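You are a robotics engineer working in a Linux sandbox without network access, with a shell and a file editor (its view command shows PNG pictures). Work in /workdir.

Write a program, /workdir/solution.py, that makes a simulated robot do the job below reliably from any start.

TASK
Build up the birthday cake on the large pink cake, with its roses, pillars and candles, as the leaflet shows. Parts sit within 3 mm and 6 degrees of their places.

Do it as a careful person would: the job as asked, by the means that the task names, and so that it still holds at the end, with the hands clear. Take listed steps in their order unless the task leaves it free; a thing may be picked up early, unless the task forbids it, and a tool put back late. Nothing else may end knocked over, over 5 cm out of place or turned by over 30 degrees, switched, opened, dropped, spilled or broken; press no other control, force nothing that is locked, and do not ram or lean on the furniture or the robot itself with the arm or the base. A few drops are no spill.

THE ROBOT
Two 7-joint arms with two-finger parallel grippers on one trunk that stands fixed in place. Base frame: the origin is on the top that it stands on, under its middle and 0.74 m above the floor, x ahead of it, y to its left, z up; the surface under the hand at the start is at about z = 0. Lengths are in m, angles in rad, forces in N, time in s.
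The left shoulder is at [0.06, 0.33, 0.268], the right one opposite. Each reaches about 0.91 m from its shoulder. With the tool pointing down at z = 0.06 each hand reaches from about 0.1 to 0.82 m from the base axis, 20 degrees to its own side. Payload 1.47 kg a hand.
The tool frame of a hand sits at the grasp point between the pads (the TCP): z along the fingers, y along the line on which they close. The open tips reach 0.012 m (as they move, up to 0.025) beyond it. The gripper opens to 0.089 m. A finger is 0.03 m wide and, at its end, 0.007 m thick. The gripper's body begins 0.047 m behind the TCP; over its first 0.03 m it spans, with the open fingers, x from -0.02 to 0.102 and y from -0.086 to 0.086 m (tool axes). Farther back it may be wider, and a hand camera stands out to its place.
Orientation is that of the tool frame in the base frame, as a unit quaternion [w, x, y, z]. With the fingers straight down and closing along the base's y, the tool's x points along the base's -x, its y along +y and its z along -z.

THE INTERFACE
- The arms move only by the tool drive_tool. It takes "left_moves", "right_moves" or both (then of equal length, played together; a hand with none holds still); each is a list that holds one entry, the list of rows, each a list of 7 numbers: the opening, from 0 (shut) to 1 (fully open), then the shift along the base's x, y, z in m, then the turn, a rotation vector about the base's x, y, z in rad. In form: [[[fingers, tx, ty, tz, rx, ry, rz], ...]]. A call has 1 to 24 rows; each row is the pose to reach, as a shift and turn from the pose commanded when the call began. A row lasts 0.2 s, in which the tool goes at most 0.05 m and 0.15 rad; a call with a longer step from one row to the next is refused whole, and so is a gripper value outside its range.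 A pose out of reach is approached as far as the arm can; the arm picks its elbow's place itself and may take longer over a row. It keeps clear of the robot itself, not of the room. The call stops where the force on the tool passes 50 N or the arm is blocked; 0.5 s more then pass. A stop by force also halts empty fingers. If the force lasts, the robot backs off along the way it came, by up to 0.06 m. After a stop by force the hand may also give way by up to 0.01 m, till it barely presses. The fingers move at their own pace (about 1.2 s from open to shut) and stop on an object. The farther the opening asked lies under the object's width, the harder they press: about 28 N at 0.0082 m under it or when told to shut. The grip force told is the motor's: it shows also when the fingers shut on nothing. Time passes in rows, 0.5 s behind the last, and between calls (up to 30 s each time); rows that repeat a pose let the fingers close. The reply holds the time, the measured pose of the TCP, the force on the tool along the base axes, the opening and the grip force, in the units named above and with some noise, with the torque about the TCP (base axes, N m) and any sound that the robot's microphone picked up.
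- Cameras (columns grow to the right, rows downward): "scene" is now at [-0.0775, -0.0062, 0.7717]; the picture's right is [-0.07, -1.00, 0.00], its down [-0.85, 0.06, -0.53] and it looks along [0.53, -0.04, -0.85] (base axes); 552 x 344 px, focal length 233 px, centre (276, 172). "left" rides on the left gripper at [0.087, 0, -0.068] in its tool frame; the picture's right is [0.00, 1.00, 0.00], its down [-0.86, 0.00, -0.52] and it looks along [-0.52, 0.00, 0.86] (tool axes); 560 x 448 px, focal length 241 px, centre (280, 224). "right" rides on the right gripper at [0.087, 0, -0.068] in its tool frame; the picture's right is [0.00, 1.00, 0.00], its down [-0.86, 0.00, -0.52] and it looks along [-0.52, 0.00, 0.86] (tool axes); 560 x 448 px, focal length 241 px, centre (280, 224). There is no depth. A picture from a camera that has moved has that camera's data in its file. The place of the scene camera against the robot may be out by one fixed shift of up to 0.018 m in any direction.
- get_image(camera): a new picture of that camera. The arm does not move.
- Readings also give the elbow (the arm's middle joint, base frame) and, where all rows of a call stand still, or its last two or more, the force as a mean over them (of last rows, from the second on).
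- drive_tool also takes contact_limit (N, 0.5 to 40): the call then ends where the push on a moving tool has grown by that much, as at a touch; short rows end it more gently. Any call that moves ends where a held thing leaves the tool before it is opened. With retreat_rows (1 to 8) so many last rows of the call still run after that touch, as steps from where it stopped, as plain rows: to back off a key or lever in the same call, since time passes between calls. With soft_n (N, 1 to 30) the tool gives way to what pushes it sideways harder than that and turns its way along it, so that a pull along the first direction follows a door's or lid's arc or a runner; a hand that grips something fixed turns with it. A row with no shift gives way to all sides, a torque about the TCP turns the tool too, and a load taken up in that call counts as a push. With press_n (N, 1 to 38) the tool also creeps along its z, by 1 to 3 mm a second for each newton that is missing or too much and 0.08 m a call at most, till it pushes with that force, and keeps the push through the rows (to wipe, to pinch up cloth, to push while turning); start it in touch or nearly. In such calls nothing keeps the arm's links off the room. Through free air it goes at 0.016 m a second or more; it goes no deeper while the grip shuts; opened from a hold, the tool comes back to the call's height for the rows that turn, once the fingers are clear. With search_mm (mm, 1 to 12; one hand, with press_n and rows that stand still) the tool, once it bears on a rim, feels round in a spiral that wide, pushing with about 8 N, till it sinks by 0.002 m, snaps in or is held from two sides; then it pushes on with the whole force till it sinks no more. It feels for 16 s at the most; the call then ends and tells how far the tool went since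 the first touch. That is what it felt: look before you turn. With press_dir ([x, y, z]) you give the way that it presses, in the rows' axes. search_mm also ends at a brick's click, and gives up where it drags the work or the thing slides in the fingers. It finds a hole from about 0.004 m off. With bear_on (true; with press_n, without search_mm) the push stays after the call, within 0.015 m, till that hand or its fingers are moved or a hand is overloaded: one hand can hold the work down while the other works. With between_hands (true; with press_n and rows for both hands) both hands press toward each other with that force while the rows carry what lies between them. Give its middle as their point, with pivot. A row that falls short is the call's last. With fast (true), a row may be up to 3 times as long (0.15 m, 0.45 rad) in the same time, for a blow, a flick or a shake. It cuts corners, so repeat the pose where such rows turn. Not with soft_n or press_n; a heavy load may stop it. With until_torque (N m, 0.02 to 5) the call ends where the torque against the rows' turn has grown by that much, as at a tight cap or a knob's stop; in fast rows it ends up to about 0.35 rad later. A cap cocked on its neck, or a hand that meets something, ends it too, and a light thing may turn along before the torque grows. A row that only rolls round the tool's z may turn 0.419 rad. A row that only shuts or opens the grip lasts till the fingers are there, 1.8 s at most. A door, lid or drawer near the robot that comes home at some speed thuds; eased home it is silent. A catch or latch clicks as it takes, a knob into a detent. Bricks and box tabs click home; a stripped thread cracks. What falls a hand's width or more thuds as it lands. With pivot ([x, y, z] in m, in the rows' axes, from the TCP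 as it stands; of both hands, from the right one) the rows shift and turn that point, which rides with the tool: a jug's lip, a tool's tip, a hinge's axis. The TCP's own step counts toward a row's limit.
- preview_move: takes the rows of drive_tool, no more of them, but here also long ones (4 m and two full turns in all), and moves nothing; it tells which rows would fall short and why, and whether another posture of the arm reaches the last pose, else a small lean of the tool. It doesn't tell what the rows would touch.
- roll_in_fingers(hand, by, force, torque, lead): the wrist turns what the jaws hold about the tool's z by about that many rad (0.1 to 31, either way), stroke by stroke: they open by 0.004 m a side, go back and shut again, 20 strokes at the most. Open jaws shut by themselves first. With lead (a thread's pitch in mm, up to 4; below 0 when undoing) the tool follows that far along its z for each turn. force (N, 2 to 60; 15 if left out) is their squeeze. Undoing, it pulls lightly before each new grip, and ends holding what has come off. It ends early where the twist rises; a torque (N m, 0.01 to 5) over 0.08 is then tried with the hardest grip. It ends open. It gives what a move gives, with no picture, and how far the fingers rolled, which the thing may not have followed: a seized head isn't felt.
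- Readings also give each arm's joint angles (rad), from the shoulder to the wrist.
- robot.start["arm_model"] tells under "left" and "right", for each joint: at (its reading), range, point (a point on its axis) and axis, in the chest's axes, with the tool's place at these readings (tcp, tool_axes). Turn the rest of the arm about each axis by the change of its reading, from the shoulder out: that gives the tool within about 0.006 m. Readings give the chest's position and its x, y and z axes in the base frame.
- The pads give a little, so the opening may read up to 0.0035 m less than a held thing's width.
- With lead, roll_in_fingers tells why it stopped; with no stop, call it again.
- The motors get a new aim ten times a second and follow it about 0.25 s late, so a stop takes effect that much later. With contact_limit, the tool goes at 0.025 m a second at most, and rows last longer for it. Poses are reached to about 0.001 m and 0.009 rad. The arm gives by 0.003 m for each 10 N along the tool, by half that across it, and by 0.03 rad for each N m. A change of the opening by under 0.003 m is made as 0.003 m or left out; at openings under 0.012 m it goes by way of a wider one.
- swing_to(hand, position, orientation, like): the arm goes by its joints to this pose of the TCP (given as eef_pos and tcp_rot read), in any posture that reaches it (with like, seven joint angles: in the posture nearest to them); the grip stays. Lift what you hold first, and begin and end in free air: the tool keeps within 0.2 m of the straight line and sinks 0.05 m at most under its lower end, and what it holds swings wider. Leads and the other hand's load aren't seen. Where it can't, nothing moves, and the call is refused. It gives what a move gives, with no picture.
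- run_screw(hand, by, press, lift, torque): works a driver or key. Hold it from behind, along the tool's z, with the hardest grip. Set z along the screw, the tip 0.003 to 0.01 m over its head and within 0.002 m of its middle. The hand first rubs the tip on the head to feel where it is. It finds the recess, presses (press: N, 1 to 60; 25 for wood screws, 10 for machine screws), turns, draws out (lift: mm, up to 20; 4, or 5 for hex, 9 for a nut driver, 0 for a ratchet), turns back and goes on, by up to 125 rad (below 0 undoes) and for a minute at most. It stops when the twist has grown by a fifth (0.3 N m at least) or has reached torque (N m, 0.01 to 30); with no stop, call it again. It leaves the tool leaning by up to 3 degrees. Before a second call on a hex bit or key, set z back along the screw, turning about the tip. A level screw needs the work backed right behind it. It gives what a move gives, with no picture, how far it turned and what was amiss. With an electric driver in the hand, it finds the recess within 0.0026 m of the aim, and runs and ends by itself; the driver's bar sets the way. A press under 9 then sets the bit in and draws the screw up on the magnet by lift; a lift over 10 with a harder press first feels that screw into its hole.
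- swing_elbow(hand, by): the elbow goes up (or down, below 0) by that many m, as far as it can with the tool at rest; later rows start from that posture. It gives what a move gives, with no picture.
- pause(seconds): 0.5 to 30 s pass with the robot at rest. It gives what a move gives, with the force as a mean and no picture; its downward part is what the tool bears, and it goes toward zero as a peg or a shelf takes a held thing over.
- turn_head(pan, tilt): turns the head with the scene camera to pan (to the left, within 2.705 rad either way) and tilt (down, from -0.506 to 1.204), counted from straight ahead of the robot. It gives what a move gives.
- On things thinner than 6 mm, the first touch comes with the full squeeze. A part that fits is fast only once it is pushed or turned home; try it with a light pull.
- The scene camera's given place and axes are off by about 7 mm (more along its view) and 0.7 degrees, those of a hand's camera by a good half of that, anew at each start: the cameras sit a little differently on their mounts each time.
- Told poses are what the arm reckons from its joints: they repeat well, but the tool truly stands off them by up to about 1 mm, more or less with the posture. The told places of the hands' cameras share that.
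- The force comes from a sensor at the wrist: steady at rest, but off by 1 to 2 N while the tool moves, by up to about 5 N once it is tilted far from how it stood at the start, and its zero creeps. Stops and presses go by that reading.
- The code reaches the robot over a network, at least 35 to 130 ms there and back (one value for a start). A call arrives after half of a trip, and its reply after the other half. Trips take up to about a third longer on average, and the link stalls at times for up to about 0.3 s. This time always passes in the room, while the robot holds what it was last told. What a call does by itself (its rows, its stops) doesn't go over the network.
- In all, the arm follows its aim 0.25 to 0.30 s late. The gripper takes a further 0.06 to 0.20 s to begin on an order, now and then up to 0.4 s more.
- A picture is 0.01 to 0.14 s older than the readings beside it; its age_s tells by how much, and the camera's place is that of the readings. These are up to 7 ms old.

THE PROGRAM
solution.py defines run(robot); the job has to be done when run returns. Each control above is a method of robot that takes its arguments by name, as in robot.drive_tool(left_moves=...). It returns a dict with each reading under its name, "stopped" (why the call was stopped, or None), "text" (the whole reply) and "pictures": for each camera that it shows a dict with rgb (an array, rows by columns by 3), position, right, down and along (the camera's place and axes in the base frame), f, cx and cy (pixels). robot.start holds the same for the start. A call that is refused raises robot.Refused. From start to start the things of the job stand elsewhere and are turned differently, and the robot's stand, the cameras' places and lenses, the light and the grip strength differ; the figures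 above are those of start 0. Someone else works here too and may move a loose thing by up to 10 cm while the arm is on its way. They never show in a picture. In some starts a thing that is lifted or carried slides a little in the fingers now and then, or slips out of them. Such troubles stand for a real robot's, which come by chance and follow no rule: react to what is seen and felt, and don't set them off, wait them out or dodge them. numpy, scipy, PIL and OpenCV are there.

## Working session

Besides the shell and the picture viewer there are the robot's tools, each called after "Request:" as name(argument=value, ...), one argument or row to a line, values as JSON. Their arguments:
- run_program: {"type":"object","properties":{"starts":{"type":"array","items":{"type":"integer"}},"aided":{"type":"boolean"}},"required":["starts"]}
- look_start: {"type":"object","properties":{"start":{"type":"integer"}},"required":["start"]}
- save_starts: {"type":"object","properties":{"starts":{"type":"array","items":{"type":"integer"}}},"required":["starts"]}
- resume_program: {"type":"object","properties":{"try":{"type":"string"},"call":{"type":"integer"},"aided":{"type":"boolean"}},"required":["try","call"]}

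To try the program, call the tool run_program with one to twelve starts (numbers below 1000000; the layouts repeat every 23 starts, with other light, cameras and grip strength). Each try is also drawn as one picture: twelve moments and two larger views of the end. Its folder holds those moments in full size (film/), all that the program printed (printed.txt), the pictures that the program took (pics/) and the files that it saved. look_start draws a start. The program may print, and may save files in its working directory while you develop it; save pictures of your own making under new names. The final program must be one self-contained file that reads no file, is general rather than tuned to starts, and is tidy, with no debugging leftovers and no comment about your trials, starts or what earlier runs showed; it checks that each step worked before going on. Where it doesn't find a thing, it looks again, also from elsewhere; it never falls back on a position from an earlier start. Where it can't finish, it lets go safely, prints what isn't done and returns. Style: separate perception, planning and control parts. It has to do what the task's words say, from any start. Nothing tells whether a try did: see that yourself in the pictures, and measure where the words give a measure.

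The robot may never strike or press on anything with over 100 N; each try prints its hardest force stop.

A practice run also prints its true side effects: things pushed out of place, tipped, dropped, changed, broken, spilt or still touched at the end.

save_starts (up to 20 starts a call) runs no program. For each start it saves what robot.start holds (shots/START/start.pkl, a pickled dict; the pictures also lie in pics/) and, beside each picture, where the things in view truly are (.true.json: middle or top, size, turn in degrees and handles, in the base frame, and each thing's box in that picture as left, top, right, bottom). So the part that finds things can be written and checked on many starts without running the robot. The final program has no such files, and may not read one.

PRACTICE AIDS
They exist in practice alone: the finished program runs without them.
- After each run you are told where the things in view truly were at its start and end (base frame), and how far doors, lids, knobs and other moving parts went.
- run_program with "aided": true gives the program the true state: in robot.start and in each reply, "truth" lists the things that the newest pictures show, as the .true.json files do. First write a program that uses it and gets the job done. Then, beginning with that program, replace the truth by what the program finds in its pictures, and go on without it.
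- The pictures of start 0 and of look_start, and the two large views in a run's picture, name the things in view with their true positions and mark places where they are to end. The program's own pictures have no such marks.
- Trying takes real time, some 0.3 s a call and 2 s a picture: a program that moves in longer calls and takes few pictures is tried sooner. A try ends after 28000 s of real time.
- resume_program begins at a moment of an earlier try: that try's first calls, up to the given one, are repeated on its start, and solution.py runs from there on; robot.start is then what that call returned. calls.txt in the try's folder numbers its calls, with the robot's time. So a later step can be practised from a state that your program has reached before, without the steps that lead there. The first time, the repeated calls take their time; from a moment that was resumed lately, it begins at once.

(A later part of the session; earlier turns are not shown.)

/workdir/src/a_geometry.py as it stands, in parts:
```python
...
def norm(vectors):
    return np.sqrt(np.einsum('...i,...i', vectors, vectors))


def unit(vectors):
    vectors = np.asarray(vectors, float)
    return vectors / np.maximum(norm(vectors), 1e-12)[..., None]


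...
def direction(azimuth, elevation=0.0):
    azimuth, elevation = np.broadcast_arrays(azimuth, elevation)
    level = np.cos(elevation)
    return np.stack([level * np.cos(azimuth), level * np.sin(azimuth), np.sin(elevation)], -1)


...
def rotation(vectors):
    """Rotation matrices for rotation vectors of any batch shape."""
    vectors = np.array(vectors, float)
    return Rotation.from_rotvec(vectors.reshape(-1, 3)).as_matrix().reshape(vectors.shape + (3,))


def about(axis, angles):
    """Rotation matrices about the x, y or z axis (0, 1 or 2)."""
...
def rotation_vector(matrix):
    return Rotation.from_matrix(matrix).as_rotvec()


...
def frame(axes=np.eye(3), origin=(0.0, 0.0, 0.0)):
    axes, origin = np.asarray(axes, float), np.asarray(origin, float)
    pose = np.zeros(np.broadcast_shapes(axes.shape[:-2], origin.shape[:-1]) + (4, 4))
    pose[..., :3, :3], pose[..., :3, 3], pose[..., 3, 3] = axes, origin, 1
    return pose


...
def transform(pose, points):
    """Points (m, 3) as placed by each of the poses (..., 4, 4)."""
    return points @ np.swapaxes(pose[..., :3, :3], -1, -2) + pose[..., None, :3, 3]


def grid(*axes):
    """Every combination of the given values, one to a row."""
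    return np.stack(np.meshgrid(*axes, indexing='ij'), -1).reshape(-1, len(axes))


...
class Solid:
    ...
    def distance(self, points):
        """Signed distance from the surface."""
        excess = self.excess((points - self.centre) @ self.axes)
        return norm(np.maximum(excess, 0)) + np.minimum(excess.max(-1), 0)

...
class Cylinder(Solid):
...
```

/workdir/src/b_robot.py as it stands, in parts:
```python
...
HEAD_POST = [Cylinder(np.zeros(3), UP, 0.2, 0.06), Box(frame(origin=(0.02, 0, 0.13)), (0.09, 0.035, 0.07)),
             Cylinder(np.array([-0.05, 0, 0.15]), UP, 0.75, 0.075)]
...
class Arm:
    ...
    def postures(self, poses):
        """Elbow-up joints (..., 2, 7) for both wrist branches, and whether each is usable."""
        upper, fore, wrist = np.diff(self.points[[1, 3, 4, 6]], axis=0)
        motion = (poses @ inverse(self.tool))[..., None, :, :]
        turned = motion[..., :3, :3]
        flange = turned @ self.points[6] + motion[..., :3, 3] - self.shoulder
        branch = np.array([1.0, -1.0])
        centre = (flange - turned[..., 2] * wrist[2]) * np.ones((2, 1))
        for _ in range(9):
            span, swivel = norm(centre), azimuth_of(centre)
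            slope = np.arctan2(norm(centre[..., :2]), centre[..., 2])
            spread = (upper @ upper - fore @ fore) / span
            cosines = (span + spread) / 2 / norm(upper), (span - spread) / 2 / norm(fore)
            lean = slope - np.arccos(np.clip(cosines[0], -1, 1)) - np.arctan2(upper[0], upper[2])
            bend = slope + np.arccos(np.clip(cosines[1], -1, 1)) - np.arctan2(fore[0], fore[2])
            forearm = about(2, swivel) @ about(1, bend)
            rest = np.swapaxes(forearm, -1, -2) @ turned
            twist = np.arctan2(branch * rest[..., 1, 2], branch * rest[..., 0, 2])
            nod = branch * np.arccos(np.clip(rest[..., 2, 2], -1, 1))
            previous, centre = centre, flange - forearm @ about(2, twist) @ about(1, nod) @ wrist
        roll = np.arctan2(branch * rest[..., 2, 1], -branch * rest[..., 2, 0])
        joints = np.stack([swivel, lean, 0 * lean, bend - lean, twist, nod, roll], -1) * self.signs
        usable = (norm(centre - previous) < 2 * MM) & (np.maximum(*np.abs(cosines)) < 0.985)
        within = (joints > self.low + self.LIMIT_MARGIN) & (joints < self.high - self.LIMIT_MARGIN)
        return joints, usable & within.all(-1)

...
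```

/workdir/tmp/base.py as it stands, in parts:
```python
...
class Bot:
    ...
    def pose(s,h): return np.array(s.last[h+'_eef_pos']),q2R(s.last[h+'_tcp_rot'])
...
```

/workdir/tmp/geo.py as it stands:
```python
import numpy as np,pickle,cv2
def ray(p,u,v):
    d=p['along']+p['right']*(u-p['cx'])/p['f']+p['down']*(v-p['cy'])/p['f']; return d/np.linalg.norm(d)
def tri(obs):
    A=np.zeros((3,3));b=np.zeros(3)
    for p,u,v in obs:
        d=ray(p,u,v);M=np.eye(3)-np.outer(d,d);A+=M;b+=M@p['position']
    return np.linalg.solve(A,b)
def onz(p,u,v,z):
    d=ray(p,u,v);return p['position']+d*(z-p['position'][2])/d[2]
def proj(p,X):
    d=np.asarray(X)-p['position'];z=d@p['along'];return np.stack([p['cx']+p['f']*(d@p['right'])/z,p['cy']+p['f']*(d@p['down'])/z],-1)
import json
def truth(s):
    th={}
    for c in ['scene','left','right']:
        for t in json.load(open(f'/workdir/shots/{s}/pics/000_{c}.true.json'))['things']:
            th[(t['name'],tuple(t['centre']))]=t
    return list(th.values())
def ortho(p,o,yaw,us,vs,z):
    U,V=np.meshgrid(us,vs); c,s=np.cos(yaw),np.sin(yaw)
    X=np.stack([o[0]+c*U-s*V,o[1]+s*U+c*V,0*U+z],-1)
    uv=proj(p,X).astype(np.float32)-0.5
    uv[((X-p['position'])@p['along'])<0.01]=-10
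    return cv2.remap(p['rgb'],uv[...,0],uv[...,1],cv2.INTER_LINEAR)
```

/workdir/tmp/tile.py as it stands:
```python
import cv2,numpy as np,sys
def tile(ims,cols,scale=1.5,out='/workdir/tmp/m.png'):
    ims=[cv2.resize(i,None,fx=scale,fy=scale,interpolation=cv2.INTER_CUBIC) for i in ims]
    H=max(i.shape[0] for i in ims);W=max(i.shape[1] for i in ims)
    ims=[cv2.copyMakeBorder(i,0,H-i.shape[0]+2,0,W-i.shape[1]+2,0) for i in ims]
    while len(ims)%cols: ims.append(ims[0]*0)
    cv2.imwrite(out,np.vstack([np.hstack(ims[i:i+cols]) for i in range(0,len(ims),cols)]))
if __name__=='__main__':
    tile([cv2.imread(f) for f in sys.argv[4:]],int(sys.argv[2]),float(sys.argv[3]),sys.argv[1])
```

```bash
cd /workdir/src && sed -i 's/< 0.985)/< 0.992)/' b_robot.py && cat > c_world.py <<'EOF'
# ======================================================================================
# Models: the things of the job
# ======================================================================================

class Shape:
    """A body of revolution. Its frame lies in the middle of its top, with z down its axis.

    The profile lists (depth, radius, colour of the surface that follows) in millimetres.
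    """

    def __init__(self, name, profile, holes=()):
        self.name = name
        self.depths, self.radii = np.array([row[:2] for row in profile], float).T * MM
        self.colours = [row[2] for row in profile]
        self.length, self.radius = self.depths[-1], self.radii.max()
        self.holes = np.array([radius * MM * direction(np.radians(angle)) for radius, angle, _ in holes])
        self.hole_colours = [colour for _, _, colour in holes]

    def sections(self):
        """Cylinders (from, to, radius) that cover the body."""
        found = []
        for i in np.flatnonzero(np.diff(self.depths) > 0):
            start, end, radius = self.depths[i], self.depths[i + 1], self.radii[i:i + 2].max()
            if found and abs(found[-1][2] - radius) < 1.3 * MM:
                start, radius = found[-1][0], max(radius, found.pop()[2])
            found.append((start, end, radius))
        return found


def rose(colour):
    head = [(0, 2.5), (1, 5), (3.2, 8), (6.6, 10.7), (14, 10.7), (17, 8.5)]
    stem = [(17, 2.9), (34, 2.9), (37, 1.7)]
    return Shape(colour + ' rose', [(*row, colour) for row in head] + [(*row, 'white') for row in stem])


def plain(colour, *profile):
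    return [(*row, colour) for row in profile]


ROSES = {colour: rose(colour) for colour in ('red', 'yellow')}
PILLAR = Shape('pillar', plain('white', (0, 11.3), (5, 11.3), (12, 8.6), (45, 8.6), (46, 11.3), (50, 11.3),
                               (50, 4.8), (66, 4.8), (72, 1.8)))
HOLDER = Shape('holder', plain('yellow', (0, 8.5), (15, 8.5), (15, 3), (31, 3), (33, 2)))
CANDLE = Shape('candle', plain('blue', (0, 2.5), (4, 4.5), (55, 4.5), (57, 3.5)))
PLATE = Shape('plate', plain('white', (0, 3), (3, 6), (25, 6), (25, 56), (30, 56)))
BIG_CAKE = Shape('large cake', plain('pink', (0, 97), (73, 97)) + plain('yellow', (73, 115), (77, 115)),
                 [(76, 60 * i, ('red', 'yellow')[i % 2]) for i in range(6)]
                 + [(40, 45 + 90 * i, 'white') for i in range(4)])
SMALL_CAKE = Shape('small cake', plain('white', (0, 53), (51, 53)) + plain('yellow', (51, 72), (55, 72)),
                   [(30, 45 + 90 * i, 'yellow') for i in range(4)])
MAT_HALF = np.array([0.405, 0.15, 0.005])
MAT_TOP = 2 * MAT_HALF[2]


def upright(origin, yaw=0.0):
    """The pose of a shape that stands with its top at the origin."""
    return frame(about(2, yaw) @ about(0, np.pi), origin)


class Obstacle:
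    """Anything that the arms keep clear of."""

    def __init__(self, name, solids):
        self.name = name
        self.fill(solids)

    def fill(self, solids):
        self.solids = solids
        self.centre = np.mean([solid.centre for solid in solids], 0)
        self.reach = max(norm(solid.centre - self.centre) + solid.reach for solid in solids)


class Thing(Obstacle):
    """A thing of the job, with its shape and its pose."""

    def __init__(self, shape, pose):
        self.name, self.shape = shape.name, shape
        self.place(pose)

    def place(self, pose):
        self.pose, self.top, self.axis = pose, pose[:3, 3], pose[:3, 2]
        self.fill([Cylinder(self.point(a), self.axis, b - a, r) for a, b, r in self.shape.sections()])

    def point(self, depth):
        return self.top + self.axis * depth

    def holes(self):
        return transform(self.pose, self.shape.holes)


class World:
    """What is known to stand on the table."""

    ROOM = 30 * MM

    def __init__(self):
        self.items = [Obstacle('head post', HEAD_POST)]
        self.floor = 0.27

    def add(self, item):
        self.items.append(item)
        return item

    def clearance(self, centres, radii, ignore=()):
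        """The least gap, up to ROOM, between each set of balls (n, m, 3) and the world."""
        points, radii = centres.reshape(-1, 3), np.broadcast_to(radii, centres.shape[:2]).ravel()
        gaps = np.minimum(points[:, 2] - radii - self.floor, self.ROOM)
        squares, low, high = norm(points) ** 2, points.min(0), points.max(0)
        for item in self.items:
            span = item.reach + self.ROOM
            if item in ignore or norm(np.clip(item.centre, low, high) - item.centre) > span + radii.max():
                continue
            apart = squares - 2 * (points @ item.centre) + item.centre @ item.centre
            near = np.flatnonzero(apart < (span + radii) ** 2)
            for solid in item.solids if len(near) else ():
                gaps[near] = np.minimum(gaps[near], solid.distance(points[near]) - radii[near])
        return gaps.reshape(centres.shape[:2]).min(1)


EOF
cat > d_view.py <<'EOF'
# ======================================================================================
# Perception: pictures
# ======================================================================================

def ramp(values, start, end):
    """0 at `start`, 1 at `end`, and linear between them."""
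    return np.clip((values - start) / (end - start), 0, 1)


def sample(image, pixels, outside=0.0):
    """The image, read between its pixels at the given (column, row) places."""
    flat = np.asarray(pixels, np.float32).reshape(-1, 2)
    count, width = len(flat), 1024
    flat = np.pad(flat, ((0, -count % width), (0, 0))).reshape(-1, width, 2)
    values = cv2.remap(image, flat, None, cv2.INTER_LINEAR, borderValue=(outside,) * 4)
    return values.reshape((-1,) + image.shape[2:])[:count].reshape(pixels.shape[:-1] + image.shape[2:])


class View:
    """One picture with the pose of its camera: x to the right, y down and z along the view."""

    def __init__(self, picture, hand=None):
        self.hand, self.rgb = hand, np.asarray(picture['rgb'])
        self.focal = float(picture['f'])
        self.middle = np.array([picture['cx'], picture['cy']]) - 0.5
        self.size = np.array(self.rgb.shape[1::-1])
        axes = np.array([picture[key] for key in ('right', 'down', 'along')], float).T
        self.told = self.pose = frame(rotation(rotation_vector(axes)), picture['position'])

    @property
    def eye(self):
        return self.pose[:3, 3]

    def project(self, points):
        """Pixels (column, row) of points; those behind the camera fall far outside."""
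        local = (points - self.eye) @ self.pose[:3, :3]
        ahead = local[..., 2:]
        return np.where(ahead > 0.01, self.middle + self.focal * local[..., :2] / np.maximum(ahead, 0.01), -1e4)

    def rays(self, pixels):
        flat = (pixels - self.middle) / self.focal
        return unit(np.concatenate([flat, np.ones_like(flat[..., :1])], -1) @ self.pose[:3, :3].T)

    def on_level(self, pixels, height):
        rays = self.rays(pixels)
        return self.eye + rays * ((height - self.eye[2]) / np.minimum(rays[..., 2], -1e-3))[..., None]

    def shows(self, pixels, margin=0):
        return ((pixels >= margin) & (pixels <= self.size - 1 - margin)).all(-1)

    def tints(self, blur=0.7):
        """Log brightness, and red and blue against green as log ratios."""
        logs = np.log(cv2.GaussianBlur(self.rgb.astype(np.float32), (0, 0), blur) + 4)
        return logs[..., 1], logs[..., 0] - logs[..., 1], logs[..., 2] - logs[..., 1]


EOF
cd /workdir && cat > tmp/load.py <<'EOF'
import glob,pickle,time,sys,json
exec(''.join(open(f).read() for f in sorted(glob.glob('/workdir/src/[a-x]_*.py'))))
np.set_printoptions(precision=4,suppress=True,linewidth=170)
sys.path.insert(0,'/workdir/tmp')
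from tile import tile
from geo import truth
def start(s): return pickle.load(open(f'/workdir/shots/{s}/start.pkl','rb'))
EOF
cat > tmp/t2.py <<'EOF'
exec(open('tmp/load.py').read())
def mat_evidence(v):
    l,a,b=v.tints()
    grey=ramp(a-b,0.16,0.06)*ramp(a,0.09,0.04)*ramp(l,3.0,3.5)*ramp(l,5.3,5.1)
    wood=ramp(a-b,0.3,0.45)*ramp(a,0.06,0.14)*ramp(b,-0.15,-0.25)
    return grey.astype(np.float32),wood.astype(np.float32)
def find_mat(v):
    grey,wood=mat_evidence(v)
    step=0.005; ax=np.arange(-0.8,0.8,step); best=(-9,)
    L=np.round(2*MAT_HALF[:2]/step).astype(int)
    for yaw in np.radians(np.arange(0,180,1.5)):
        P=transform(frame(about(2,yaw),(0.45,0,MAT_TOP)),grid(ax,ax,[0])).reshape(len(ax),len(ax),3)
        e=sample(grey-wood,v.project(P))
        inner=cv2.boxFilter(e,-1,(L[1],L[0]),normalize=False); outer=cv2.boxFilter(e,-1,(L[1]+16,L[0]+16),normalize=False)
        sc=(2*inner-outer)/L.prod()
        i=np.unravel_index(sc.argmax(),sc.shape)
        if sc[i]>best[0]: best=(sc[i],P[i],yaw)
    return best
ims=[]
for s in range(20):
    v=View(start(s)['pictures']['scene']); t=time.time()
    sc,p,yaw=find_mat(v)
    sm=[x for x in truth(s) if 'small' in x['name']][0]
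    print(s,round(sc,2),p,np.degrees(yaw),sm['yaw'],(about(2,np.radians(sm['yaw'])).T@(p-sm['centre']))[:2],round(time.time()-t,2))
    g,w=mat_evidence(v); im=np.dstack([g*255,w*128,v.rgb[...,1]*0.5]).astype(np.uint8)
    c=v.project(transform(frame(about(2,yaw),p),np.array([[1,1,0],[1,-1,0],[-1,-1,0],[-1,1,0]])*MAT_HALF))
    cv2.polylines(im,[c.round().astype(int)],True,(255,255,255)); ims.append(im)
tile(ims,4,0.7)
EOF
python3 tmp/t2.py
```

```text
0 0.51 [ 0.4426 -0.014   0.01  ] 133.5 134.0 [-0.2796 -0.0492] 0.66
1 0.31 [ 0.4394 -0.0035  0.01  ] 135.0 134.0 [-0.2607 -0.0547] 0.7
2 0.4 [0.5139 0.1484 0.01  ] 88.5 88.0 [-0.2908 -0.0561] 0.59
3 0.55 [ 0.4429 -0.0283  0.01  ] 135.0 135.0 [-0.2731 -0.0478] 0.61
4 0.52 [0.49  0.155 0.01 ] 90.0 90.0 [-0.285 -0.045] 0.62
5 0.6 [ 0.4465 -0.0389  0.01  ] 135.0 135.0 [-0.2753 -0.0478] 0.61
6 0.67 [-0.1707  0.9038  0.01  ] 78.0 90.0 [0.4638 0.6157] 0.64
7 0.58 [ 0.4574 -0.014   0.01  ] 136.5 135.0 [-0.2704 -0.0682] 0.66
8 0.53 [ 0.45   -0.0212  0.01  ] 135.0 135.0 [-0.2731 -0.0578] 0.63
9 0.52 [ 0.45   -0.0212  0.01  ] 135.0 135.0 [-0.2731 -0.0578] 0.6
10 0.47 [ 0.46  -0.025  0.01 ] 133.5 133.0 [-0.2651 -0.0453] 0.65
11 0.46 [0.4811 0.1509 0.01  ] 91.5 90.0 [-0.2831 -0.0401] 0.62
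12 0.49 [ 0.4429 -0.0354  0.01  ] 135.0 135.0 [-0.2873 -0.052 ] 0.61
13 0.51 [ 0.4101 -0.0379  0.01  ] 133.5 132.0 [-0.2652 -0.0601] 0.66
14 0.48 [ 0.4323 -0.0177  0.01  ] 135.0 135.0 [-0.2595 -0.0507] 0.61
15 0.59 [ 0.4359 -0.0354  0.01  ] 135.0 135.0 [-0.2731 -0.0378] 0.66
16 0.56 [ 0.4535 -0.0106  0.01  ] 135.0 135.0 [-0.2681 -0.0678] 0.64
17 0.51 [ 0.4473 -0.0319  0.01  ] 136.5 136.0 [-0.2761 -0.0485] 0.68
18 0.58 [ 0.4465 -0.0035  0.01  ] 135.0 135.0 [-0.2581 -0.0678] 0.63
19 0.76 [ 1.0411 -0.9647  0.01  ] 76.5 88.0 [-1.3951 -0.6422] 0.67
```

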